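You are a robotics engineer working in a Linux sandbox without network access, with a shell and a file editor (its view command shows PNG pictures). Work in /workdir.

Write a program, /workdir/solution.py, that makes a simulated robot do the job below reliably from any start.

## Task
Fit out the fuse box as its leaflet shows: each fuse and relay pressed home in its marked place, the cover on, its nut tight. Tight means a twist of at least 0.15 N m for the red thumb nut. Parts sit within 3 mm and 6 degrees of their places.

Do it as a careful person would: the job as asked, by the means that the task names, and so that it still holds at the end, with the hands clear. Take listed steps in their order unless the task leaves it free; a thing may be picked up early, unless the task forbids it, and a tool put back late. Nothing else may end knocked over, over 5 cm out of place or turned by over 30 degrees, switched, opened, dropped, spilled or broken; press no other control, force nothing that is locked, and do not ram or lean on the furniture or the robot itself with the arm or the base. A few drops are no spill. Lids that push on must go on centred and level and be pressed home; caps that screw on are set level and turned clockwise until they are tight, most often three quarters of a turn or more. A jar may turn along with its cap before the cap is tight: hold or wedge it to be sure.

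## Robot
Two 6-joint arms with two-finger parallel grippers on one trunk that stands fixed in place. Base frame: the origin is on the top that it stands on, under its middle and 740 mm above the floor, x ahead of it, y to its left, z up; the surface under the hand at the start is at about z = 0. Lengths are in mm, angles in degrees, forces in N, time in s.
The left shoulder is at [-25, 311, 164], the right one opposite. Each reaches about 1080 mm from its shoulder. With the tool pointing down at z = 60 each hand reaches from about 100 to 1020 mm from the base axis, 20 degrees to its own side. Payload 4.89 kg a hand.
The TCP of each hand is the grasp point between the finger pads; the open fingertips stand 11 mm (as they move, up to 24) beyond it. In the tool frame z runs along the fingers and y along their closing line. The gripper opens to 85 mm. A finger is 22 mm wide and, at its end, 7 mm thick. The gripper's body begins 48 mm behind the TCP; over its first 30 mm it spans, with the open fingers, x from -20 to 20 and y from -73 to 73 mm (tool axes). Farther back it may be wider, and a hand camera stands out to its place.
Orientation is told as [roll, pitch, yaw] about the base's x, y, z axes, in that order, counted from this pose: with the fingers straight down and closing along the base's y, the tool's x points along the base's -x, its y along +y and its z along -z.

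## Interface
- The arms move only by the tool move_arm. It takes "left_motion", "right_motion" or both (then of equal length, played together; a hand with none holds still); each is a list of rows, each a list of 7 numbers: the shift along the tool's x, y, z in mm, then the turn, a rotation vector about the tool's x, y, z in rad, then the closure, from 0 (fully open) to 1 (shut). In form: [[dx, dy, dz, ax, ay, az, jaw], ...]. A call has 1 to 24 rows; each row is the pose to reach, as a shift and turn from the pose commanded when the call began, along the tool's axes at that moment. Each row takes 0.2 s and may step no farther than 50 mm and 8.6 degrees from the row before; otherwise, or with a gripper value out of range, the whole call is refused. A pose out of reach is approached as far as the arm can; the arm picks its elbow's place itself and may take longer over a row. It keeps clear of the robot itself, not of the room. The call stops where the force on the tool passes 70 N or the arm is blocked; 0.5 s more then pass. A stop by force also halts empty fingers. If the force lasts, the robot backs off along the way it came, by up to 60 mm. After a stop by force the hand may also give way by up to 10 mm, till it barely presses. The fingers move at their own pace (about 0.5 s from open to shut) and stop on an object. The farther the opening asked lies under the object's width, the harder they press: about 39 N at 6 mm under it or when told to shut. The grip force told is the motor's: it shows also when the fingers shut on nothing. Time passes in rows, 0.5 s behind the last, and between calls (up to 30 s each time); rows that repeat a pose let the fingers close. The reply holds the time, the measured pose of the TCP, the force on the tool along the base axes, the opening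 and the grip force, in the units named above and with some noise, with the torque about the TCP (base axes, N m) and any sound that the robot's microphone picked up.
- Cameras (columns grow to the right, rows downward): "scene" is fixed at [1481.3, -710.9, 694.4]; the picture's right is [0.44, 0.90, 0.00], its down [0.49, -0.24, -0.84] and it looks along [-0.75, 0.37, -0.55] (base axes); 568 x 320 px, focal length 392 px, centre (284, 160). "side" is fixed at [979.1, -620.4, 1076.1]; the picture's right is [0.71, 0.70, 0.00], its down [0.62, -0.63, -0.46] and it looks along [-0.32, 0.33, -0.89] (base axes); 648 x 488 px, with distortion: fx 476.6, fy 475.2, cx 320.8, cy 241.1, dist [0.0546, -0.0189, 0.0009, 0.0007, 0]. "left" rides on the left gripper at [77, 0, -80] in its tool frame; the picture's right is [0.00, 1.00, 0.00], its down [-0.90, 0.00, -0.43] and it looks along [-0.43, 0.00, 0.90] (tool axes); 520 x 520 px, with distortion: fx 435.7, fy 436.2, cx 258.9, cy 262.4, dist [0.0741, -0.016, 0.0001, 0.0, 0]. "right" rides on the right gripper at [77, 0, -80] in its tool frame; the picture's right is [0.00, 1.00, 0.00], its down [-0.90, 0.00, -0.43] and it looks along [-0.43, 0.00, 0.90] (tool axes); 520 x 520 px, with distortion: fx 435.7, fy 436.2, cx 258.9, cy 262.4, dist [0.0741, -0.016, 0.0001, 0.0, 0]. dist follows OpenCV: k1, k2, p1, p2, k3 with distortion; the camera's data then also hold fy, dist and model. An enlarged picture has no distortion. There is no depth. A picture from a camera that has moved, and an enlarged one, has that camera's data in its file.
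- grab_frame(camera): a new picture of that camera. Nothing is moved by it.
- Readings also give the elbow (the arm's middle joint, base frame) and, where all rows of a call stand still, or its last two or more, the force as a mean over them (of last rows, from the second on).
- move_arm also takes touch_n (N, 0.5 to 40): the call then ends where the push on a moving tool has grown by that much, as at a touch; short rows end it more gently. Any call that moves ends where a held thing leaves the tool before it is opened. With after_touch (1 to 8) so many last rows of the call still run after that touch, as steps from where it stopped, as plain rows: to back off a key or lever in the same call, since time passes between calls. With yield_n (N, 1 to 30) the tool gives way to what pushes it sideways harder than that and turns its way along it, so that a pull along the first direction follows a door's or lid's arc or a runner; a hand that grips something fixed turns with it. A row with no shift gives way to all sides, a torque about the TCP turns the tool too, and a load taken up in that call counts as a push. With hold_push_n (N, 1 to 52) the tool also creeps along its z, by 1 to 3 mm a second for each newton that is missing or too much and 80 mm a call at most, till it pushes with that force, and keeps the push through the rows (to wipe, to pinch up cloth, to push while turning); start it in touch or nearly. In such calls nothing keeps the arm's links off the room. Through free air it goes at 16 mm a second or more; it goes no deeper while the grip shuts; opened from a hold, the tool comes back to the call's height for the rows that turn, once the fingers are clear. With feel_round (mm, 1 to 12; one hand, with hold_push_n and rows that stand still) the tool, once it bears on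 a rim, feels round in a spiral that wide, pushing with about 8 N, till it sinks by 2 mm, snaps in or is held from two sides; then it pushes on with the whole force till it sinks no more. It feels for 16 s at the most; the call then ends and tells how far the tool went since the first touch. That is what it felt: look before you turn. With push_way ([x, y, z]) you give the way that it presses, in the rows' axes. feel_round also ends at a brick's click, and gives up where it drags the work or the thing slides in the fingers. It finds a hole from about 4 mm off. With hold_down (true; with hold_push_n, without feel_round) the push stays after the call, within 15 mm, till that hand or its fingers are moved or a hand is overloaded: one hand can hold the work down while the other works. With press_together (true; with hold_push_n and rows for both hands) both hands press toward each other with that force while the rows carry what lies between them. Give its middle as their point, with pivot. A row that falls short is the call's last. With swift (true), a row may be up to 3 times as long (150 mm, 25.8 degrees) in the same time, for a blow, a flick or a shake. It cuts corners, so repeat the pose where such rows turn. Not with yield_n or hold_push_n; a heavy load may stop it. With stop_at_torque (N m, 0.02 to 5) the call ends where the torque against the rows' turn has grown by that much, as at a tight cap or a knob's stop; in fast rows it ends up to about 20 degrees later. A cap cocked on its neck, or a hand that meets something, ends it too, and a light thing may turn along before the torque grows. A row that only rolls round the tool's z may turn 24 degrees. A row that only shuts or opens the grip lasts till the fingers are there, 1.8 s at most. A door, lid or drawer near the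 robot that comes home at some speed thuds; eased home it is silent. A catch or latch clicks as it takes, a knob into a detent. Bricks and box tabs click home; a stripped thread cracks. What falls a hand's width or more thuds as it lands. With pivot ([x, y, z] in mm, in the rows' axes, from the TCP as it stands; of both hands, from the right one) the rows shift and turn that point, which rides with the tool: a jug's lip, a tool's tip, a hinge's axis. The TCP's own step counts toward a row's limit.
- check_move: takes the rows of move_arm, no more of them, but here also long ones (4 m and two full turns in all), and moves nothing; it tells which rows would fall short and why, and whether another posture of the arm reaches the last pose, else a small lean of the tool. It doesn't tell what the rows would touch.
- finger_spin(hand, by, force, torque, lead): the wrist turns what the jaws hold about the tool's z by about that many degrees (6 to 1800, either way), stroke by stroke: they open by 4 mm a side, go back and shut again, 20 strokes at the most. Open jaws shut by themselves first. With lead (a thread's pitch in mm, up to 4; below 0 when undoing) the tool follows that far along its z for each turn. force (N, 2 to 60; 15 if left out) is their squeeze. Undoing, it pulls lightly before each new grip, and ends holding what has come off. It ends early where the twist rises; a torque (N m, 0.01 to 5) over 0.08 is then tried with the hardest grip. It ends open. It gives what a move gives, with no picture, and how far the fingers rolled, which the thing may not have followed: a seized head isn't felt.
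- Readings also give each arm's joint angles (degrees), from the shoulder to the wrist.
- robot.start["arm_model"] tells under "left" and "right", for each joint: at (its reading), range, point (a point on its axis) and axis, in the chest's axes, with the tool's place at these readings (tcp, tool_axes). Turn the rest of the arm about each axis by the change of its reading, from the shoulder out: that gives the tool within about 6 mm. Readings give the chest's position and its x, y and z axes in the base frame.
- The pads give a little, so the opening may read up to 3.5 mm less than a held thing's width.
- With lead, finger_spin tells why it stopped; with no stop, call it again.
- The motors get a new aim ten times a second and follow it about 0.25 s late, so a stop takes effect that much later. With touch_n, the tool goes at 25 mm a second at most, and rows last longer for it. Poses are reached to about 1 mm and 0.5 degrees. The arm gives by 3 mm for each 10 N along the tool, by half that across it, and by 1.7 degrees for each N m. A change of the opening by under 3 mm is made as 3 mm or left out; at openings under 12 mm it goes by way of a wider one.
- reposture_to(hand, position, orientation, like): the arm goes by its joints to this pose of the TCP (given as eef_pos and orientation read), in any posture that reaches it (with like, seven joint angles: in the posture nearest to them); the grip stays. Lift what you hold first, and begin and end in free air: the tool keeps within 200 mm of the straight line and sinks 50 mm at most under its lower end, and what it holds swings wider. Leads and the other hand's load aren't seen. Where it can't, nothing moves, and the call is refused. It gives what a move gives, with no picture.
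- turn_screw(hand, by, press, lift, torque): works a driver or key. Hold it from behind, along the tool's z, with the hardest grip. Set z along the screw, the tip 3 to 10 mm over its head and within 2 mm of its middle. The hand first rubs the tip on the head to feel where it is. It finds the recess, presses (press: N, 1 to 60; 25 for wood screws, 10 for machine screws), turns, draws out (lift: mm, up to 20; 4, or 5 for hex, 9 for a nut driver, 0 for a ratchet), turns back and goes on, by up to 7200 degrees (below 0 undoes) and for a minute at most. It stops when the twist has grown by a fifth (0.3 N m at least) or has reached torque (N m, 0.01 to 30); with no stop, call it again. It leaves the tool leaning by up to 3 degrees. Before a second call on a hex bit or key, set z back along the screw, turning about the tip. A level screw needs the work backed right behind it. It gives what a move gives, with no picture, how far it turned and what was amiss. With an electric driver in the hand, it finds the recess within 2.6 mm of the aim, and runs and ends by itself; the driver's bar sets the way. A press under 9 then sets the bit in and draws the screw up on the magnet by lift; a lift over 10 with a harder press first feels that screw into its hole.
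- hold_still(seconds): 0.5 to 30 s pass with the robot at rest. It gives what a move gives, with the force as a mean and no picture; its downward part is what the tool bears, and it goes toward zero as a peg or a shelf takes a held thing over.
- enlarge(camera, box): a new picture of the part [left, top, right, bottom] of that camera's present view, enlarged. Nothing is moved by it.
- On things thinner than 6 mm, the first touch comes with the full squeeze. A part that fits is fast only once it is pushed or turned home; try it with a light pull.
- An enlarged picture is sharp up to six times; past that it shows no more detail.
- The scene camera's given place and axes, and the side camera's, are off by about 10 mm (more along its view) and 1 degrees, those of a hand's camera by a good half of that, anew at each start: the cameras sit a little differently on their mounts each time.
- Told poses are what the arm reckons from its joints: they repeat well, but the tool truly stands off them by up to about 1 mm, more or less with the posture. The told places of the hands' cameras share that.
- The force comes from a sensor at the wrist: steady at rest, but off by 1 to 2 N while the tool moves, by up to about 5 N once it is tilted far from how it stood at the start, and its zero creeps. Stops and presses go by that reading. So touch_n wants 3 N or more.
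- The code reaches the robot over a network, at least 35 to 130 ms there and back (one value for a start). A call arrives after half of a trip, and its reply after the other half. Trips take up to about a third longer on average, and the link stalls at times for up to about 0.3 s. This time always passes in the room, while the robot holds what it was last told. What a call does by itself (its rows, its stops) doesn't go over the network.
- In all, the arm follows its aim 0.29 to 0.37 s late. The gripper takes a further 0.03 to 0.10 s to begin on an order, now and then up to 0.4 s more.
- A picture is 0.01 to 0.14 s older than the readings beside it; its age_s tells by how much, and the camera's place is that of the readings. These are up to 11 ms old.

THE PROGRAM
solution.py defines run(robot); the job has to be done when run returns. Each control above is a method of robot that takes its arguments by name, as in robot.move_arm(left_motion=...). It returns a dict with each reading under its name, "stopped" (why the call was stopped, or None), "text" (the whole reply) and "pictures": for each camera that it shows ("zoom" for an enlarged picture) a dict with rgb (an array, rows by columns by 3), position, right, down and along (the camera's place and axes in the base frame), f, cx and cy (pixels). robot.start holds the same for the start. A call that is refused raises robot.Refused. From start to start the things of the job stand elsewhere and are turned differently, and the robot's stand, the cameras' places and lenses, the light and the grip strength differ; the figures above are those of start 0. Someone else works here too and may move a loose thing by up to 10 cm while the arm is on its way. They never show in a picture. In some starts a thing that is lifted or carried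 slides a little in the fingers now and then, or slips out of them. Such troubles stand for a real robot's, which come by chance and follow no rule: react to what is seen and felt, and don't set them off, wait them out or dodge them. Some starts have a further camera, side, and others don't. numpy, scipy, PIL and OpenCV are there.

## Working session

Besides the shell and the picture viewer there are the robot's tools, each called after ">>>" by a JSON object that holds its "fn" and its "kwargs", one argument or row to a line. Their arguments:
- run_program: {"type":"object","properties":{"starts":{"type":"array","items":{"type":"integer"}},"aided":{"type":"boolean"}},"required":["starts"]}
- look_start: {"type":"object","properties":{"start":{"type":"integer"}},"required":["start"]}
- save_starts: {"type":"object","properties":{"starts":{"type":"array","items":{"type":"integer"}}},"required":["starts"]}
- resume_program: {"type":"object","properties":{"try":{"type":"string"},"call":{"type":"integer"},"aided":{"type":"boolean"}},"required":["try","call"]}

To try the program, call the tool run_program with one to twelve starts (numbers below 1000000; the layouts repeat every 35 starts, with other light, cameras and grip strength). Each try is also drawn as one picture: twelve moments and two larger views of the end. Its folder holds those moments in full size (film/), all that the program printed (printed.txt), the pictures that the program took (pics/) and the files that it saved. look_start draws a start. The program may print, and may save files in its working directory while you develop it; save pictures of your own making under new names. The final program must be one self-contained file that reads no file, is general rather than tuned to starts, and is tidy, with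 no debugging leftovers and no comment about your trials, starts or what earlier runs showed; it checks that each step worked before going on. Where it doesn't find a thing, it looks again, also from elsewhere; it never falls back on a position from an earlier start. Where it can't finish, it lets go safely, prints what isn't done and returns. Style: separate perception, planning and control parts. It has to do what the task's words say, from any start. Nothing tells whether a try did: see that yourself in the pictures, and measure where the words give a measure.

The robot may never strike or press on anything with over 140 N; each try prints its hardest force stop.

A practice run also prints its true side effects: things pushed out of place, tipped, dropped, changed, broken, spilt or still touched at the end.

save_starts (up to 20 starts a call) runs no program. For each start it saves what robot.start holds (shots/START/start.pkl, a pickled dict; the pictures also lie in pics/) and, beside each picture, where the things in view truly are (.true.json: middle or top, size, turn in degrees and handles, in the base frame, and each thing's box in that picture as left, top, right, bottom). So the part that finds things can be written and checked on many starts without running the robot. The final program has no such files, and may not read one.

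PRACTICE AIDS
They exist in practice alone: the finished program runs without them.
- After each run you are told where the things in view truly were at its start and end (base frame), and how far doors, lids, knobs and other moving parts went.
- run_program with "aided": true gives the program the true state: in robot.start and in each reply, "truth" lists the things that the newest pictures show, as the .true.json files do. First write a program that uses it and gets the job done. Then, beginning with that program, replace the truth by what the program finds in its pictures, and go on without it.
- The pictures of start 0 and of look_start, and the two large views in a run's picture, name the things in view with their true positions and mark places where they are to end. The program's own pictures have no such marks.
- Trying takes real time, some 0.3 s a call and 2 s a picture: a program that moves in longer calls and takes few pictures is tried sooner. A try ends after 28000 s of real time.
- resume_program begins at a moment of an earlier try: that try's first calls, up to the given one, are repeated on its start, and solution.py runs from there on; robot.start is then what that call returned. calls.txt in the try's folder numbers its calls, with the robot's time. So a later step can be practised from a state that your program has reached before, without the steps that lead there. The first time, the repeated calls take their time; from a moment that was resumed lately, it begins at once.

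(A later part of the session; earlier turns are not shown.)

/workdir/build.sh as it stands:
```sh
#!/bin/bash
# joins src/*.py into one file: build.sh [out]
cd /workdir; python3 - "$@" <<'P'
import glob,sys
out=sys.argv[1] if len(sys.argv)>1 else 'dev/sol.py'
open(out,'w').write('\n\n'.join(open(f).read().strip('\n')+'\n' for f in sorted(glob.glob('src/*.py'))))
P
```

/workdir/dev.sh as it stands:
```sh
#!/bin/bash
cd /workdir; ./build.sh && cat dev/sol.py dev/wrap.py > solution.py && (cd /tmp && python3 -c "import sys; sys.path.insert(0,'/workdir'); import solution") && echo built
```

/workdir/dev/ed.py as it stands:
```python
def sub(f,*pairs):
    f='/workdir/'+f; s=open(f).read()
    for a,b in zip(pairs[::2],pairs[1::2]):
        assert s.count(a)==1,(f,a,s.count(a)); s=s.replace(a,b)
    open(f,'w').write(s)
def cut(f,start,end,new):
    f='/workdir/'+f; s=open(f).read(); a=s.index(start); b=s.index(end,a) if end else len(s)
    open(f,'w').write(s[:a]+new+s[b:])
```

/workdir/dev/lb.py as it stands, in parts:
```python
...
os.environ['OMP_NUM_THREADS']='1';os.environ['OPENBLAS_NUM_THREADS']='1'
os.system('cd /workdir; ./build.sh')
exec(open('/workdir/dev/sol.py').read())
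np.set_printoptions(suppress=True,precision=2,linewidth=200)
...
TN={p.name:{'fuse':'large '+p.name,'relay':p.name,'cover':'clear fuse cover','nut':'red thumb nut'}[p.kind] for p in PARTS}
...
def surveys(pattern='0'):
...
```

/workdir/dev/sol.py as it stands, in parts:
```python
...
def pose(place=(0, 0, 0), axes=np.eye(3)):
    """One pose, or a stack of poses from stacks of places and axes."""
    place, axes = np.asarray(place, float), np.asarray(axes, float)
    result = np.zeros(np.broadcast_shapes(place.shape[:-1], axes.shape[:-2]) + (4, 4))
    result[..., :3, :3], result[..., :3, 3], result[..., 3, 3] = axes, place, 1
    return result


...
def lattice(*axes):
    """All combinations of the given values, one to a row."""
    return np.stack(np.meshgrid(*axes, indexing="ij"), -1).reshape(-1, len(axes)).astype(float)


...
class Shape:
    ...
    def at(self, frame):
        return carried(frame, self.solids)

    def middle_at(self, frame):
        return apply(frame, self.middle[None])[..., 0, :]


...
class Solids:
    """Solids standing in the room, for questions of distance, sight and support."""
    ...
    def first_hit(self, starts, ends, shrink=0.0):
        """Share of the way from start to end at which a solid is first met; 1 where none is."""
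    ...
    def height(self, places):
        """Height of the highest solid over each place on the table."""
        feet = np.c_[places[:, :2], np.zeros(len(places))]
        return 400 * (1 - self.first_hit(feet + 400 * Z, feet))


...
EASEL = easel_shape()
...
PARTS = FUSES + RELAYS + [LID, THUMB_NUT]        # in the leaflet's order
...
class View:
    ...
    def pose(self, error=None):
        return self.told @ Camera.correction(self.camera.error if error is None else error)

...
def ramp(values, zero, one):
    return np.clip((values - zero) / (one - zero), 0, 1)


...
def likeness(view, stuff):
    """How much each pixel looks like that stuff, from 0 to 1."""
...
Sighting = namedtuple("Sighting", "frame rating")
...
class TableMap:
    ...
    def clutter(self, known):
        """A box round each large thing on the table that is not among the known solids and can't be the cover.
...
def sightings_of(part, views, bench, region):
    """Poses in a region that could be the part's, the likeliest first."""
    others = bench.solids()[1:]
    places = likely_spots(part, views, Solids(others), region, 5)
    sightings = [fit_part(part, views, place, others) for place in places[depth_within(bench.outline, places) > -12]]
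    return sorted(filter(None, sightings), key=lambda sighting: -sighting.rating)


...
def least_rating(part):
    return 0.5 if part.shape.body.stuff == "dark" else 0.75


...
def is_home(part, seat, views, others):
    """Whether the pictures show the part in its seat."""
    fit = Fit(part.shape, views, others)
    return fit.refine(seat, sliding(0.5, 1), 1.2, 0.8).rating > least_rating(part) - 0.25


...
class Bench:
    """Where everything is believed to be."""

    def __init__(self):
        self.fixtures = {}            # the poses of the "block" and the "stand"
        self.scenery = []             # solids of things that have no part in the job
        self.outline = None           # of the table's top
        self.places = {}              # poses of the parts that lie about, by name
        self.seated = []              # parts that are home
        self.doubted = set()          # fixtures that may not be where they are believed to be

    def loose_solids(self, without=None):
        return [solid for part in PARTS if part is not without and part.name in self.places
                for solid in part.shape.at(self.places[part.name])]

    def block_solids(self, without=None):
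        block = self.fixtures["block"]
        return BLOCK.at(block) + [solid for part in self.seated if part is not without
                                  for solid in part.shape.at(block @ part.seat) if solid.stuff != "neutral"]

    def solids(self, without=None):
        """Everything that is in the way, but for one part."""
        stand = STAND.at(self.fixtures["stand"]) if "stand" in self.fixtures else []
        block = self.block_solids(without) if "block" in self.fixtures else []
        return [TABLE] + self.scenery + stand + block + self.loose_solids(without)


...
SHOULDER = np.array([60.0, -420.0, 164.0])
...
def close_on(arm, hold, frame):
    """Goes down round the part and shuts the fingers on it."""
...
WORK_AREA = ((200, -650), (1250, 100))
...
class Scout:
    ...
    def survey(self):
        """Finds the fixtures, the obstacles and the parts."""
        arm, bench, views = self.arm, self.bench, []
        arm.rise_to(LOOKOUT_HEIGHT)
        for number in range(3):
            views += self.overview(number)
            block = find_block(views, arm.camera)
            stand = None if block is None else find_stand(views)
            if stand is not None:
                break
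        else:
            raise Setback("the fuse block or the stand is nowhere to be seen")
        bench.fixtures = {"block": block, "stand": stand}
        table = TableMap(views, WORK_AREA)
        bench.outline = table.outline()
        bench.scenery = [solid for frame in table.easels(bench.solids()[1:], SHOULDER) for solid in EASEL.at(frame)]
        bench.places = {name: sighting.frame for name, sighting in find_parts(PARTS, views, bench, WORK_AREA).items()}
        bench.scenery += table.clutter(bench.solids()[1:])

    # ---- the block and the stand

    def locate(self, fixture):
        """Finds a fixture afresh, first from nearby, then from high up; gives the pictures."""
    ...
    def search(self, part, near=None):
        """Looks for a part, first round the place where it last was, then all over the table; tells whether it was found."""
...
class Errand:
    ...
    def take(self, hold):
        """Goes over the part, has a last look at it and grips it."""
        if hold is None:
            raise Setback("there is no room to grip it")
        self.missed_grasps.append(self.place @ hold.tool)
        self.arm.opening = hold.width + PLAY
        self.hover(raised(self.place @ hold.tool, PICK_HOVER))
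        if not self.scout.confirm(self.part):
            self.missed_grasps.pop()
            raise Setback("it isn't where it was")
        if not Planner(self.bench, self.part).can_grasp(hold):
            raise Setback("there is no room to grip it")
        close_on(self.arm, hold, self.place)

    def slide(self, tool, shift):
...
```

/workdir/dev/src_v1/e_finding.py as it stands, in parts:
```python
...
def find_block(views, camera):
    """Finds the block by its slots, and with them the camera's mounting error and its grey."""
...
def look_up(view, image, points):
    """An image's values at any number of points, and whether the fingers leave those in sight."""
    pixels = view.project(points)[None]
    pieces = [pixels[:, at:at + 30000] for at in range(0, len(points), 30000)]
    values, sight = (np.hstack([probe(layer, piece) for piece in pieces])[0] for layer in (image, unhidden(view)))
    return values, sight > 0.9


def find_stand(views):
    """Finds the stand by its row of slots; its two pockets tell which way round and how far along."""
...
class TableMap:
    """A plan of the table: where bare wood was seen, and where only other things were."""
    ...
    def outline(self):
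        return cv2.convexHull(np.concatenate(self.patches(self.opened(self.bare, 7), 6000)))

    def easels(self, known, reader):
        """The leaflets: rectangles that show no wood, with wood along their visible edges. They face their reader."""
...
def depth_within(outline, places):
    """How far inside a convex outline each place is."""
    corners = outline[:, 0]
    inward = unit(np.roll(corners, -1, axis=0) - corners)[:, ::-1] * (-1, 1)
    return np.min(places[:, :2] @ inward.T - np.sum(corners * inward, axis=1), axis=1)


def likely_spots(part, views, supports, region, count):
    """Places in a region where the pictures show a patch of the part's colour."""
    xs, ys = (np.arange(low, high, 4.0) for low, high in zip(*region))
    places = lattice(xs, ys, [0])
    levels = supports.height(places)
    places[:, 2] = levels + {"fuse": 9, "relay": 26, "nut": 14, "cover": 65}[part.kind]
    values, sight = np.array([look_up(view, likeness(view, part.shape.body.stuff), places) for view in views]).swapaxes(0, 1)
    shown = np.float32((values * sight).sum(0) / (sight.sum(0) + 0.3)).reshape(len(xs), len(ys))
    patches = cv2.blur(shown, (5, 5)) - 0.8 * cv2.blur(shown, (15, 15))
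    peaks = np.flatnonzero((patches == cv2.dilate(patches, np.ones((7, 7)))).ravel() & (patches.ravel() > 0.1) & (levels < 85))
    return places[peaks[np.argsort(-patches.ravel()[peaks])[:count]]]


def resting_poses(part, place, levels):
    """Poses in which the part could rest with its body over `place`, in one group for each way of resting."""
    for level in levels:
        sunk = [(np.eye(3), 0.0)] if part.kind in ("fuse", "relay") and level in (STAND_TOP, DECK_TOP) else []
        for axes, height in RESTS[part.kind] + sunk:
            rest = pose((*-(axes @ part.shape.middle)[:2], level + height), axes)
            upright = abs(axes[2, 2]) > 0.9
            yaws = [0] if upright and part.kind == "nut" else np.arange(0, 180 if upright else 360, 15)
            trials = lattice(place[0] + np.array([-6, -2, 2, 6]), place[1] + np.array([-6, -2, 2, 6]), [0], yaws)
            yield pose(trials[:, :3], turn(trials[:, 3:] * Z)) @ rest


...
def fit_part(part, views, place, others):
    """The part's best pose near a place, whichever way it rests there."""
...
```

View /workdir/v/t.png

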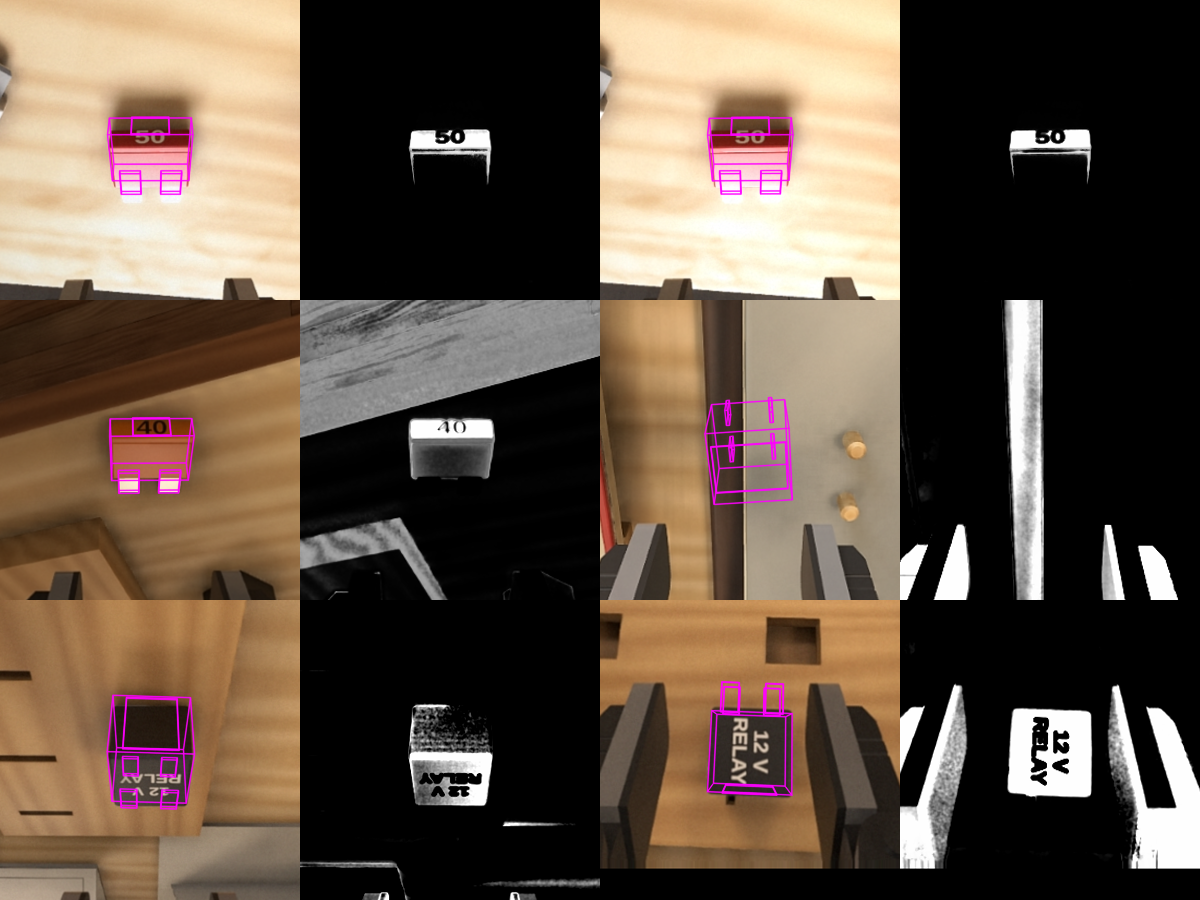

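```bash
cd /workdir && cat > /tmp/e2.py <<'P'
exec(open('/workdir/dev/ed.py').read())
cut('src/e_finding.py','def likely_spots(','def resting_poses(','''def likely_spots(part, views, bench, region, count):
    """Places in a region of the table where the pictures show a patch of the part's colour."""
    xs, ys = (np.arange(low, high, 4.0) for low, high in zip(*region))
    places, solids = lattice(xs, ys, [0]), Solids(bench.solids()[1:])
    levels = solids.height(places)
    places[:, 2] = levels + {"fuse": 9, "relay": 26, "nut": 14, "cover": 65}[part.kind]
    possible = (levels < 85) & (depth_within(bench.outline, places) > -12)
    values, sight = np.array([look_up(view, likeness(view, part.shape.body.stuff), places) for view in views]).swapaxes(0, 1)
    for view, alike in zip(views, (values * sight > 0.2) & possible):
        sight[views.index(view), alike] = solids.first_hit(view.pose()[:3, 3], places[alike], 1.0) >= 1
    shown = np.float32((values * sight).sum(0) / (sight.sum(0) + 0.7)).reshape(len(xs), len(ys))
    patches = cv2.blur(shown, (5, 5)) - 0.8 * cv2.blur(shown, (15, 15))
    peaks = np.flatnonzero((patches == cv2.dilate(patches, np.ones((7, 7)))).ravel() & (patches.ravel() > 0.08) & possible)
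    return places[peaks[np.argsort(-patches.ravel()[peaks])[:count]]]


''')
sub('src/e_finding.py','''    for view, alike in zip(views, (values * sight > 0.2) & possible):
        sight[views.index(view), alike] = solids''','''    for view, plain, alike in zip(views, sight, (values * sight > 0.2) & possible):
        plain[alike] = solids''',
'''    places = likely_spots(part, views, Solids(others), region, 5)
    sightings = [fit_part(part, views, place, others) for place in places[depth_within(bench.outline, places) > -12]]
''','''    sightings = [fit_part(part, views, place, others) for place in likely_spots(part, views, bench, region, 6)]
''')
P
python3 /tmp/e2.py
cat > dev/r6.py <<'P'
exec(open('/workdir/dev/lb.py').read())
# survey: rank and rating of the true sighting, best false one
for name,V,cam,T in surveys(sys.argv[1]):
    if not T: continue
    t0=time.time(); b=find_block(V,cam); s=find_stand(V)
    B=Bench(); B.fixtures=dict(block=b,stand=s); M=TableMap(V,WORK_AREA); B.outline=M.outline()
    B.scenery=[o for f in M.easels(B.solids()[1:],SHOULDER) for o in EASEL.at(f)]
    out=[]; allc={p.name:np.array(T[TN[p.name]]['centre'])[:2] for p in PARTS if TN[p.name] in T}
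    for p in PARTS:
        if p.name not in allc: continue
        c=allc[p.name]; spots=likely_spots(p,V,B,WORK_AREA,6)
        S=[fit_part(p,V,x,B.solids()[1:]) for x in spots]
        tr=[(k,x.rating) for k,x in enumerate(S) if x and norm(p.shape.middle_at(x.frame)[:2]-c)<12]
        fa=[(x.rating,p.shape.middle_at(x.frame)) for x in S if x and min(norm(p.shape.middle_at(x.frame)[:2]-q) for q in allc.values())>20]
        f=max(fa,key=lambda a:a[0]) if fa else None
        out.append('%s %s%s'%(p.name[:3]+p.kind[0],'#%d %.2f'%max(tr,key=lambda a:a[1]) if tr else 'MISS',' F%.2f%s'%(f[0],f[1].round().astype(int)) if f and f[0]>.5 else ''))
    print(name[4:],'%.0fs'%(time.time()-t0),' | '.join(out),flush=True)
P
(python3 dev/r6.py 02 > /tmp/a.txt 2>&1 &) ; python3 dev/r6.py 008; cat /tmp/a.txt
```

```text
start35 20s yelf #0 1.20 F0.75[ 321 -406   15] | gref #0 1.45 F0.58[ 819 -294   26] | oraf #0 1.44 F0.54[ 834 -295   40] | redf #0 1.56 F0.90[862 -91  50] | bluf #0 1.53 | whif #0 1.37 F0.90[ 741 -222    9] | blar #0 0.83 F0.58[1100 -254   24] | grer #0 1.13 F0.56[ 748 -305   18] | covc #0 1.24 F0.58[ 287 -154   61] | thun #1 1.63 F0.81[863 -95  58]
start36 20s yelf #0 1.26 F0.76[ 321 -403   15] | gref #0 1.55 F0.61[ 817 -275   26] | oraf #0 1.45 | redf #0 1.56 F0.82[816 -89  67] | bluf #0 1.54 F0.54[ 894 -273   25] | whif #1 1.38 F0.99[ 744 -246    9] | blar #3 1.02 F0.55[ 963 -384   24] | grer #0 1.23 F0.63[ 956 -279   18] | covc #0 1.31 F0.55[1120 -195   61] | thun #1 1.29 F1.01[820 -79  54]
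start37 22s yelf #0 1.35 F0.75[ 321 -402   15] | gref #0 1.50 | oraf #0 1.44 F0.62[ 836 -279   29] | redf #0 1.59 F1.19[824 -81  53] | bluf #0 1.59 F0.60[ 888 -282   26] | whif #0 1.39 F1.00[ 741 -240    9] | blar #0 1.32 F0.91[1105 -260   24] | grer #0 1.26 F0.71[ 742 -246   14] | covc #0 1.28 | thun #1 1.58 F0.89[817 -91  61]
start38 25s yelf #0 1.37 F0.70[ 323 -404   15] | gref #0 1.49 | oraf #0 1.42 F0.53[ 620 -267   27] | redf #0 1.53 F0.82[817 -90  66] | bluf #0 1.63 | whif #0 1.46 F0.97[ 749 -212    9] | blar #2 0.96 F0.80[1117 -240   24] | grer #0 1.29 F0.61[ 745 -179   16] | covc #0 1.27 | thun #1 1.63 F0.84[ 822 -102   70]
start39 25s yelf #0 1.33 F0.75[ 321 -403   15] | gref #0 1.50 | oraf #0 1.37 F0.55[ 618 -364   28] | redf #0 1.54 F0.86[822 -98  58] | bluf #0 1.66 | whif #0 1.42 F1.02[ 747 -256    5] | blar #0 1.12 F0.67[1126 -272   21] | grer #1 1.14 | covc #0 1.31 F0.51[1128 -176   61] | thun #1 1.62 F0.96[822 -91  65]
start40 23s yelf #0 1.30 F0.71[ 318 -402   15] | gref #0 1.43 | oraf #0 1.18 F0.53[ 617 -266   29] | redf #0 1.49 F0.79[815 -90  58] | bluf #0 1.51 | whif #0 1.44 F0.95[ 799 -209    5] | blar #1 1.14 F0.66[1098 -299   34] | grer #1 1.11 F0.66[ 801 -230   29] | covc #0 1.37 F0.59[1120 -229   61] | thun #1 1.48 F0.82[816 -87  59]
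start41 22s yelf #0 1.30 F0.65[ 316 -405   15] | gref #0 1.54 F0.52[ 816 -298   20] | oraf #0 1.37 F0.64[ 845 -291   29] | redf #1 1.23 F0.98[841 -90  60] | bluf #0 1.43 F0.60[ 897 -290   26] | whif #0 1.56 F0.96[ 748 -296    9] | blar #0 1.12 F0.88[1163 -159   24] | grer #0 1.19 F0.78[ 693 -118   14] | covc #0 1.25 F0.61[1124 -213   61] | thun #0 1.66 F0.85[838 -91  58]
start42 22s yelf #0 1.26 F0.57[ 744 -338   45] | gref #0 1.58 | oraf #0 1.39 F0.61[ 796 -341   35] | redf #0 1.55 F0.80[ 770 -138   48] | bluf #0 1.59 F0.93[ 844 -348   29] | whif #0 1.47 F0.96[ 702 -255    9] | blar #0 1.32 F0.55[1058 -306   24] | grer #0 1.30 F0.54[ 920 -280   18] | covc #0 1.35 F0.56[ 310 -378   61] | thun #1 1.52 F0.90[ 767 -150   67]
start43 23s yelf #0 1.28 F0.74[ 320 -453   15] | gref #0 1.37 | oraf #0 1.49 F0.59[ 617 -315   29] | redf #1 1.49 F0.87[ 819 -140   67] | bluf #0 1.57 F0.56[ 898 -334   26] | whif #0 1.48 F1.04[ 750 -257    9] | blar #0 1.19 F0.84[1117 -285   23] | grer #1 1.29 | covc #1 1.32 | thun #0 1.63 F0.86[ 817 -141   61]
start44 21s yelf #0 1.44 F0.76[ 322 -403   15] | gref #0 1.58 F0.53[ 835 -301   20] | oraf #0 1.39 F0.56[ 619 -267   28] | redf #0 1.58 F0.98[874 -98  59] | bluf #0 1.56 F0.64[ 909 -297   25] | whif #0 1.43 F1.06[ 762 -260    9] | blar #0 1.34 F0.64[1176  -86   14] | grer #0 1.33 F0.58[ 765 -183   14] | covc #0 1.25 F0.74[1141 -204   61] | thun #1 1.70 F0.89[873 -98  59]
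start46 21s yelf #0 1.29 F0.71[ 321 -404   15] | gref #0 1.48 | oraf #0 1.33 F0.54[ 619 -358   30] | redf #0 1.50 F1.17[821 -85  54] | bluf #0 1.62 F0.66[ 907 -293   24] | whif #1 1.41 F1.07[ 759 -254    6] | blar #0 1.14 F0.63[1153  -85   14] | grer #0 1.11 F0.76[ 677 -119   19] | covc #0 1.31 F0.61[1118 -185   61] | thun #1 1.59 F0.85[820 -98  66]
Traceback (most recent call last):
  File "/workdir/dev/r6.py", line 1, in <module>
    exec(open('/workdir/dev/lb.py').read())
    ~~~~^^^^^^^^^^^^^^^^^^^^^^^^^^^^^^^^^^^
  File "<string>", line 5, in <module>
NameError: name 'np' is not defined
```

```bash
cd /workdir && cat > /tmp/e3.py <<'P'
exec(open('/workdir/dev/ed.py').read())
sub('dev/lb.py',"""os.system('cd /workdir; ./build.sh')
exec(open('/workdir/dev/sol.py').read())""","""_f='/tmp/sol_%d.py'%os.getpid(); os.system('cd /workdir; ./build.sh '+_f)
exec(compile(open(_f).read(),_f,'exec'))""")
sub('src/e_finding.py',
'''    possible = (levels < 85) & (depth_within(bench.outline, places) > -12)
''','''    possible = (levels < 85) & (depth_within(bench.outline, places) > -12) & (Solids(bench.scenery).height(places) < 9)
''',
'''    """Poses in a region that could be the part's, the likeliest first."""
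    others = bench.solids()[1:]
    sightings = [fit_part(part, views, place, others) for place in likely_spots(part, views, bench, region, 6)]
    return sorted(filter(None, sightings), key=lambda sighting: -sighting.rating)
''','''    """Poses in a region that could be the part's, the likeliest first."""
    others = bench.solids()[1:]
    fits = [fit_part(part, views, place, others) for place in likely_spots(part, views, bench, region, 6)]
    sightings = [Sighting(frame, rating - bench.doubt_at(part.shape.middle_at(frame))) for frame, rating in filter(None, fits)]
    return sorted(sightings, key=lambda sighting: -sighting.rating)
''',
'''    return 0.5 if part.shape.body.stuff == "dark" else 0.75''','''    return 0.65 if part.shape.body.stuff == "dark" else 0.8''',
'''.rating > least_rating(part) - 0.25''','''.rating > least_rating(part) - 0.3''')
sub('src/f_bench.py',
'''believed to be

    def loose_solids''','''believed to be
        self.empty_grips = []         # points at which the fingers didn't find what the pictures showed

    def doubt_at(self, point):
        """How much less a sighting counts far from the block, or where one has proved false."""
        remote = ramp(norm(point - self.fixtures["block"][:3, 3]), 450, 550)
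        return 0.25 * remote + 0.15 * sum(norm(point - other) < 8 for other in self.empty_grips)

    def loose_solids''')
sub('src/k_scout.py',
'''        bench.scenery += table.clutter(bench.solids()[1:])
''','''        bench.scenery += table.clutter(bench.solids()[1:])
        for part in PARTS:
            if part.name not in bench.places:
                self.search(part)
''')
sub('src/l_job.py',
'''        close_on(self.arm, hold, self.place)
''','''        self.bench.empty_grips.append(self.part.shape.middle_at(self.place))      # until it is gripped
        close_on(self.arm, hold, self.place)
        self.bench.empty_grips.pop()
''')
P
python3 /tmp/e3.py; python3 dev/r6.py 02
```

```text
start0 23s yelf #0 1.37 F0.68[ 323 -405   15] | gref #0 1.58 | oraf #0 1.50 F0.57[ 619 -359   28] | redf #0 1.65 | bluf #0 1.63 | whif #0 1.51 F1.04[ 742 -223    9] | blar #4 1.19 F0.62[1096 -253   20] | grer #0 1.29 | covc #0 1.27 F0.65[1165  -59   61] | thun #1 1.69 F0.52[401 -66  14]
start1 20s yelf #0 1.31 F0.70[ 318 -403   15] | gref #0 1.57 | oraf #0 1.40 | redf #0 1.57 | bluf #0 1.66 | whif #0 1.46 F1.09[ 743 -245    5] | blar #4 0.98 F0.65[303  67  14] | grer #1 1.34 F0.60[ 746 -283   18] | covc #0 1.53 F0.73[679 101  61] | thun #1 1.22
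start2 23s yelf #0 1.23 F0.67[ 318 -405   15] | gref #0 1.45 | oraf #0 1.38 F0.57[ 617 -359   30] | redf #0 1.51 F0.55[331  24  15] | bluf #0 1.56 F0.62[ 888 -287   24] | whif #0 1.43 F1.00[ 740 -243    9] | blar #0 1.20 F0.72[1112 -265   22] | grer #0 1.18 F0.68[ 674 -119   22] | covc #0 1.33 F0.60[1159 -186   61] | thun #1 1.62 F0.53[330  21  14]
start3 20s yelf #0 1.38 F0.68[ 323 -406   15] | gref #0 1.56 F0.61[ 821 -290   27] | oraf #0 1.26 | redf #0 1.41 | bluf #0 1.60 | whif #0 1.38 F0.85[ 749 -296    9] | blar #0 1.03 F0.62[1118 -239   23] | grer #0 1.29 F0.61[ 745 -179   14] | covc #1 1.05 F0.65[1142 -168   61] | thun #1 1.62
start4 23s yelf #0 1.27 F0.72[ 322 -403   15] | gref #0 1.47 | oraf #0 1.38 F0.52[ 836 -293   43] | redf #0 1.53 F0.52[ 872 -292   24] | bluf #0 1.67 F0.67[ 898 -290   26] | whif #0 1.37 F1.07[ 749 -213    9] | blar #1 1.01 F0.52[1126 -273   24] | grer #1 1.16 F0.68[ 750 -215   14] | covc #1 1.44 F0.62[1130  -39   61] | thun #1 1.65 F0.66[ 872 -293   29]
```

```bash
cd /workdir && sed -i 's/likely_spots(part, views, bench, region, 6)\]/likely_spots(part, views, bench, region, 8)]/' src/e_finding.py && ./dev.sh
```

```text
built
```

>>> {"fn": "run_program", "kwargs": {
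  "starts": [5,6,7,8,9,10],
  "aided": true
}}

```text
start 5: the program ran to its end; ended at 825 s after 429 calls; force stops 0; side effects: none; picture: runs/022_start5/film.png
truly, at the start (base frame, mm): fuse block middle [890.0, -302.0, 47.0], turned -73.0 degrees; clear fuse cover middle [1073.0, -308.0, 34.0], turned 95.0 degrees; large yellow fuse middle [564.0, -441.0, 4.0], turned 114.0 degrees; large green fuse middle [743.0, -444.0, 4.0], turned -166.0 degrees; large orange fuse middle [532.0, -260.0, 4.0], turned -52.0 degrees; large red fuse middle [738.0, -294.0, 4.0], turned -125.0 degrees; large blue fuse middle [466.0, -323.0, 4.0], turned -100.0 degrees; large white fuse middle [751.0, -368.0, 4.0], turned -1.0 degrees; black relay middle [740.0, -185.0, 14.0], turned 171.0 degrees; grey relay middle [674.0, -462.0, 14.0], turned 107.0 degrees; red thumb nut middle [1101.0, -440.0, 8.0], turned 152.0 degrees; model boat leaflet middle [519.0, 30.0, 133.0], turned -90.0 degrees; model water can middle [325.0, -403.0, 25.0], turned -90.0 degrees; mushroom vent middle [325.0, -351.0, 20.0], turned -90.0 degrees; model chimney middle [325.0, -299.0, 30.0], turned -90.0 degrees; bow board middle [255.0, -403.0, 32.0], turned -90.0 degrees
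truly, at the end (base frame, mm): fuse block middle [890.0, -302.0, 47.0], turned -73.0 degrees; clear fuse cover middle [1073.0, -308.0, 34.0], turned 95.0 degrees; large yellow fuse middle [848.0, -244.0, 39.0], turned -73.0 degrees; large green fuse middle [856.0, -270.0, 39.0], turned -73.0 degrees; large orange fuse middle [863.0, -296.0, 39.0], turned 107.0 degrees; large red fuse middle [871.0, -321.0, 39.0], turned 107.0 degrees; large blue fuse middle [879.0, -347.0, 39.0], turned -73.0 degrees; large white fuse middle [887.0, -373.0, 39.0], turned -73.0 degrees; black relay middle [899.0, -257.0, 42.0], turned -73.0 degrees; grey relay middle [922.0, -334.0, 42.0], turned -73.0 degrees; red thumb nut middle [1101.0, -440.0, 8.0], turned 152.0 degrees; fuse box leaflet middle [867.0, -32.0, 133.0], turned -1.0 degrees; kitchen scale middle [1320.0, -30.0, 169.0], turned 180.0 degrees; kitchen scale tare button middle [1265.0, 56.0, 179.0], slid to -0.0 (shut 0.0, open 2.0); model boat leaflet middle [519.0, 30.0, 133.0], turned -90.0 degrees; fuse stand middle [648.0, -315.0, 9.0], turned 0.0 degrees
truly, parts that move: kitchen scale tare button slides from 0 (shut) to 2 (open) mm: -0 at the start, -0 to -0 on the way, -0 at the end
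 s.note(rep)
                                      ~~~~~~^^^^^
  File "solution.py", line 2100, in note
    elif o and 'vent' not in t['name'] and (norm(np.subtract(o['centre'],t['centre']))>2.5 or abs((o['yaw']-t['yaw']+180)%360-180)>(2 if t['name']!=TN.get(CUR[0]) else 10) and 'relay' not in t['name'] and 'nut' not in t['name']): say('      TRUTH #%d'%s.n,t['name'],o['centre'],o['yaw'],'->',t['centre'],t['yaw'],t['tilt'],'tcp',rep.get('right_eef_pos'),'t',rep.get('t'))
                                                                                                   ~^^^^^^^
KeyError: 'yaw'

slide | gre:the fingers didn't | check-block | check-block | check-block | slide

start 6: the program ran to its end; ended at 1009 s after 585 calls; force stops 0; side effects: none; picture: runs/022_start6/film.png
truly, at the start (base frame, mm): fuse block middle [860.0, -235.0, 47.0], turned 0.0 degrees; clear fuse cover middle [1086.0, -339.0, 34.0], turned 95.0 degrees; large yellow fuse middle [724.0, -244.0, 9.0], turned 172.0 degrees; large green fuse middle [832.0, -358.0, 4.0], turned 68.0 degrees; large orange fuse middle [658.0, -168.0, 4.0], turned 150.0 degrees; large red fuse middle [496.0, -304.0, 4.0], turned -53.0 degrees; large blue fuse middle [514.0, -397.0, 4.0], turned -73.0 degrees; large white fuse middle [737.0, -352.0, 4.0], turned 41.0 degrees; black relay middle [854.0, -416.0, 14.0], turned -176.0 degrees; grey relay middle [767.0, -434.0, 14.0], turned -43.0 degrees; red thumb nut middle [933.0, -386.0, 8.0], turned 169.0 degrees; model boat leaflet middle [519.0, 30.0, 133.0], turned -90.0 degrees; cabin roof middle [372.0, 30.0, 21.0], turned -90.0 degrees; model water can middle [325.0, -403.0, 25.0], turned -90.0 degrees; roof rest middle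 [372.0, 30.0, 6.0], turned -90.0 degrees; fuse stand middle [648.0, -315.0, 9.0], turned 0.0 degrees
truly, at the end (base frame, mm): fuse block middle [860.0, -235.0, 47.0], turned 0.0 degrees; clear fuse cover middle [1086.0, -339.0, 34.0], turned 95.0 degrees; large yellow fuse middle [717.0, -216.0, 4.0], turned 85.0 degrees; large green fuse middle [819.0, -259.0, 39.0], turned 0.0 degrees; large orange fuse middle [846.0, -259.0, 39.0], turned -180.0 degrees; large red fuse middle [873.0, -259.0, 39.0], turned 0.0 degrees; large blue fuse middle [900.0, -259.0, 39.0], turned 0.0 degrees; large white fuse middle [927.0, -259.0, 39.0], turned 0.0 degrees; black relay middle [820.0, -213.0, 42.0], turned 0.0 degrees; grey relay middle [900.0, -213.0, 42.0], turned 0.0 degrees; red thumb nut middle [933.0, -386.0, 8.0], turned 169.0 degrees; fuse stand middle [646.0, -315.0, 9.0], turned 0.0 degrees; model boat leaflet middle [519.0, 30.0, 133.0], turned -90.0 degrees; model water can middle [325.0, -403.0, 25.0], turned -90.0 degrees
Not done: the yellow fuse (there is no room to grip it).
Not done: the cover (its turn never came).
Not done: the thumb nut (its turn never came).
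slide | yel:there is no room t | slide | yel:there is no room t | slide | yel:there is no room t | slide | yel:there is no room t | slide | yel:there is no room t | slide | yel:there is no room t | slide | yel:there is no room t | slide | yel:there is no room t | slide | yel:there is no room t | sli

start 7: the program ran to its end; ended at 718 s after 363 calls; force stops 0; side effects: none; picture: runs/022_start7/film.png
truly, at the start (base frame, mm): fuse block middle [813.0, -288.0, 47.0], turned -6.0 degrees; clear fuse cover middle [1032.0, -316.0, 34.0], turned 87.0 degrees; large yellow fuse middle [880.0, -446.0, 4.0], turned 170.0 degrees; large green fuse middle [794.0, -427.0, 4.0], turned -5.0 degrees; large orange fuse middle [508.0, -510.0, 4.0], turned 47.0 degrees; large red fuse middle [759.0, -494.0, 4.0], turned 11.0 degrees; large blue fuse middle [446.0, -381.0, 4.0], turned -96.0 degrees; large white fuse middle [821.0, -483.0, 4.0], turned 117.0 degrees; black relay middle [495.0, -314.0, 14.0], turned 9.0 degrees; grey relay middle [707.0, -419.0, 14.0], turned 55.0 degrees; red thumb nut middle [1066.0, -465.0, 8.0], turned 22.0 degrees; model boat leaflet middle [469.0, -20.0, 133.0], turned -90.0 degrees; cabin roof middle [322.0, -20.0, 21.0], turned -90.0 degrees; roof rest middle [322.0, -20.0, 6.0], turned -90.0 degrees; model water can middle [275.0, -453.0, 25.0], turned -90.0 degrees; model chimney middle [275.0, -349.0, 30.0], turned -90.0 degrees
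truly, at the end (base frame, mm): fuse block middle [813.0, -288.0, 47.0], turned -6.0 degrees; clear fuse cover middle [1032.0, -316.0, 34.0], turned 87.0 degrees; large yellow fuse middle [744.0, -305.0, 39.0], turned -6.0 degrees; large green fuse middle [771.0, -308.0, 39.0], turned -6.0 degrees; large orange fuse middle [798.0, -311.0, 39.0], turned -6.0 degrees; large red fuse middle [824.0, -314.0, 39.0], turned -6.0 degrees; large blue fuse middle [851.0, -317.0, 39.0], turned -6.0 degrees; large white fuse middle [878.0, -320.0, 39.0], turned -6.0 degrees; black relay middle [776.0, -262.0, 42.0], turned -6.0 degrees; grey relay middle [856.0, -270.0, 42.0], turned -6.0 degrees; red thumb nut middle [1066.0, -465.0, 8.0], turned 22.0 degrees; fuse box leaflet middle [820.0, -82.0, 133.0], turned 1.0 degrees; kitchen scale middle [1270.0, -80.0, 169.0], turned 180.0 degrees; kitchen scale tare button middle [1215.0, 6.0, 179.0], slid to -0.0 (shut 0.0, open 2.0); red cabin middle [290.0, 280.0, 21.0], turned -90.0 degrees; fuse stand middle [598.0, -365.0, 9.0], turned 0.0 degrees
truly, parts that move: kitchen scale tare button slides from 0 (shut) to 2 (open) mm: -0 at the start, -0 to -0 on the way, -0 at the end
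 s.note(rep)
                                      ~~~~~~^^^^^
  File "solution.py", line 2100, in note
    elif o and 'vent' not in t['name'] and (norm(np.subtract(o['centre'],t['centre']))>2.5 or abs((o['yaw']-t['yaw']+180)%360-180)>(2 if t['name']!=TN.get(CUR[0]) else 10) and 'relay' not in t['name'] and 'nut' not in t['name']): say('      TRUTH #%d'%s.n,t['name'],o['centre'],o['yaw'],'->',t['centre'],t['yaw'],t['tilt'],'tcp',rep.get('right_eef_pos'),'t',rep.get('t'))
                                                                                                   ~^^^^^^^
KeyError: 'yaw'

start 8: the program ran to its end; ended at 809 s after 416 calls; force stops 0; side effects: none; picture: runs/022_start8/film.png
truly, at the start (base frame, mm): fuse block middle [864.0, -282.0, 47.0], turned -1.0 degrees; clear fuse cover middle [1081.0, -298.0, 34.0], turned 85.0 degrees; large yellow fuse middle [745.0, -498.0, 4.0], turned 45.0 degrees; large green fuse middle [1004.0, -451.0, 4.0], turned -73.0 degrees; large orange fuse middle [484.0, -419.0, 4.0], turned 33.0 degrees; large red fuse middle [485.0, -306.0, 4.0], turned -135.0 degrees; large blue fuse middle [553.0, -357.0, 4.0], turned 58.0 degrees; large white fuse middle [556.0, -297.0, 4.0], turned 14.0 degrees; black relay middle [825.0, -408.0, 14.0], turned 30.0 degrees; grey relay middle [692.0, -209.0, 14.0], turned 161.0 degrees; red thumb nut middle [878.0, -468.0, 8.0], turned 174.0 degrees; model boat leaflet middle [519.0, -20.0, 133.0], turned -90.0 degrees; cabin roof middle [372.0, -20.0, 21.0], turned -90.0 degrees; roof rest middle [372.0, -20.0, 6.0], turned -90.0 degrees; model hull middle [255.0, -20.0, 26.0], turned -90.0 degrees; model water can middle [325.0, -453.0, 25.0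], turned -90.0 degrees
truly, at the end (base frame, mm): fuse block middle [864.0, -282.0, 47.0], turned -1.0 degrees; clear fuse cover middle [1081.0, -298.0, 34.0], turned 85.0 degrees; large yellow fuse middle [796.0, -305.0, 39.0], turned -1.0 degrees; large green fuse middle [823.0, -305.0, 39.0], turned -1.0 degrees; large orange fuse middle [850.0, -305.0, 39.0], turned 179.0 degrees; large red fuse middle [877.0, -305.0, 39.0], turned 179.0 degrees; large blue fuse middle [904.0, -306.0, 39.0], turned -1.0 degrees; large white fuse middle [931.0, -306.0, 39.0], turned -1.0 degrees; black relay middle [824.0, -259.0, 42.0], turned -1.0 degrees; grey relay middle [904.0, -260.0, 42.0], turned 0.0 degrees; red thumb nut middle [878.0, -468.0, 8.0], turned 174.0 degrees; fuse box leaflet middle [870.0, -81.0, 133.0], turned 0.0 degrees; kitchen scale middle [1320.0, -80.0, 169.0], turned 180.0 degrees; kitchen scale tare button middle [1265.0, 6.0, 179.0], slid to -0.0 (shut 0.0, open 2.0); red cabin middle [340.0, 280.0, 21.0], turned -90.0 degrees; fuse stand middle [654.0, -363.0, 9.0], turned 2.0 degrees
truly, parts that move: kitchen scale tare button slides from 0 (shut) to 2 (open) mm: -0 at the start, -0 to -0 on the way, -0 at the end
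 s.note(rep)
                                      ~~~~~~^^^^^
  File "solution.py", line 2100, in note
    elif o and 'vent' not in t['name'] and (norm(np.subtract(o['centre'],t['centre']))>2.5 or abs((o['yaw']-t['yaw']+180)%360-180)>(2 if t['name']!=TN.get(CUR[0]) else 10) and 'relay' not in t['name'] and 'nut' not in t['name']): say('      TRUTH #%d'%s.n,t['name'],o['centre'],o['yaw'],'->',t['centre'],t['yaw'],t['tilt'],'tcp',rep.get('right_eef_pos'),'t',rep.get('t'))
                                                                                                   ~^^^^^^^
KeyError: 'yaw'

gre:slipped out of the | gre:slipped out of the | red:the fingers didn't | gre:slipped out of the

start 9: the program ran to its end; ended at 1082 s after 442 calls; force stops 0; side effects: none; picture: runs/022_start9/film.png
truly, at the start (base frame, mm): fuse block middle [874.0, -242.0, 47.0], turned -3.0 degrees; clear fuse cover middle [1086.0, -282.0, 34.0], turned 89.0 degrees; large yellow fuse middle [797.0, -446.0, 4.0], turned -46.0 degrees; large green fuse middle [520.0, -375.0, 4.0], turned -129.0 degrees; large orange fuse middle [859.0, -459.0, 4.0], turned -27.0 degrees; large red fuse middle [860.0, -356.0, 4.0], turned 162.0 degrees; large blue fuse middle [990.0, -423.0, 4.0], turned 9.0 degrees; large white fuse middle [968.0, -376.0, 4.0], turned -91.0 degrees; black relay middle [500.0, -295.0, 14.0], turned 50.0 degrees; grey relay middle [780.0, -381.0, 14.0], turned -178.0 degrees; red thumb nut middle [881.0, -408.0, 8.0], turned -177.0 degrees; model boat leaflet middle [519.0, 30.0, 133.0], turned -90.0 degrees; cabin roof middle [372.0, 30.0, 21.0], turned -90.0 degrees; roof rest middle [372.0, 30.0, 6.0], turned -90.0 degrees; model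 water can middle [325.0, -403.0, 25.0], turned -90.0 degrees; mushroom vent middle [325.0, -351.0, 20.0], turned -90.0 degrees
truly, at the end (base frame, mm): fuse block middle [873.0, -242.0, 47.0], turned -3.0 degrees; clear fuse cover middle [872.0, -241.0, 48.0], turned 178.0 degrees; large yellow fuse middle [805.0, -263.0, 39.0], turned -3.0 degrees; large green fuse middle [832.0, -264.0, 39.0], turned -3.0 degrees; large orange fuse middle [859.0, -265.0, 39.0], turned -3.0 degrees; large red fuse middle [886.0, -266.0, 39.0], turned 177.0 degrees; large blue fuse middle [913.0, -268.0, 39.0], turned -3.0 degrees; large white fuse middle [939.0, -269.0, 39.0], turned -3.0 degrees; black relay middle [834.0, -218.0, 42.0], turned -3.0 degrees; grey relay middle [914.0, -221.0, 42.0], turned -3.0 degrees; red thumb nut middle [873.0, -242.0, 88.0], turned -105.0 degrees; fuse stand middle [648.0, -315.0, 9.0], turned 0.0 degrees; model boat leaflet middle [519.0, 30.0, 133.0], turned -90.0 degrees; red cabin middle [340.0, 330.0, 21.0], turned -90.0 degrees; model water can middle [325.0, -403.0, 25.0], turned -90.0 degrees
gre:the fingers didn't | slide | gre:there is no room t | gre:there is no room t | slide

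start 10: the program ran to its end; ended at 1641 s after 851 calls; force stops 0; side effects: none; picture: runs/022_start10/film.png
truly, at the start (base frame, mm): fuse block middle [843.0, -235.0, 47.0], turned 0.0 degrees; clear fuse cover middle [1058.0, -331.0, 34.0], turned 83.0 degrees; large yellow fuse middle [665.0, -165.0, 4.0], turned -161.0 degrees; large green fuse middle [946.0, -436.0, 4.0], turned -61.0 degrees; large orange fuse middle [927.0, -369.0, 4.0], turned 27.0 degrees; large red fuse middle [766.0, -454.0, 4.0], turned -165.0 degrees; large blue fuse middle [826.0, -444.0, 4.0], turned 74.0 degrees; large white fuse middle [525.0, -243.0, 4.0], turned -131.0 degrees; black relay middle [753.0, -398.0, 14.0], turned 157.0 degrees; grey relay middle [539.0, -341.0, 14.0], turned -60.0 degrees; red thumb nut middle [846.0, -372.0, 8.0], turned 162.0 degrees; model boat leaflet middle [519.0, 30.0, 133.0], turned -90.0 degrees; cabin roof middle [372.0, 30.0, 21.0], turned -90.0 degrees; roof rest middle [372.0, 30.0, 6.0], turned -90.0 degrees; fuse stand middle [648.0, -315.0, 9.0], turned 0.0 degrees; model hull middle [255.0, 30.0, 26.0], turned -90.0 degrees
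truly, at the end (base frame, mm): fuse block middle [842.0, -235.0, 47.0], turned 0.0 degrees; clear fuse cover middle [842.0, -234.0, 48.0], turned -180.0 degrees; large yellow fuse middle [775.0, -258.0, 39.0], turned 0.0 degrees; large green fuse middle [802.0, -259.0, 39.0], turned 0.0 degrees; large orange fuse middle [829.0, -259.0, 39.0], turned 0.0 degrees; large red fuse middle [856.0, -259.0, 39.0], turned 0.0 degrees; large blue fuse middle [883.0, -259.0, 39.0], turned 0.0 degrees; large white fuse middle [910.0, -259.0, 39.0], turned 0.0 degrees; black relay middle [802.0, -213.0, 42.0], turned 0.0 degrees; grey relay middle [882.0, -213.0, 42.0], turned 180.0 degrees; red thumb nut middle [842.0, -235.0, 94.0], turned -147.0 degrees; fuse stand middle [648.0, -314.0, 9.0], turned 0.0 degrees; model boat leaflet middle [519.0, 30.0, 133.0], turned -90.0 degrees; red cabin middle [340.0, 330.0, 21.0], turned -90.0 degrees; model water can middle [325.0, -403.0, 25.0], turned -90.0 degrees
Not done: the thumb nut (it is nowhere to be seen).
yel:the fingers met so | yel:slipped out of the | whi:slipped out of the | check-block | gre:slipped out of the | gre:there is nothing u | gre:there is nothing u | putback | gre:there is nothing u | gre:there is nothing u | putback | gre:there is nothing u | gre:there is nothing u | putback | slide
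```

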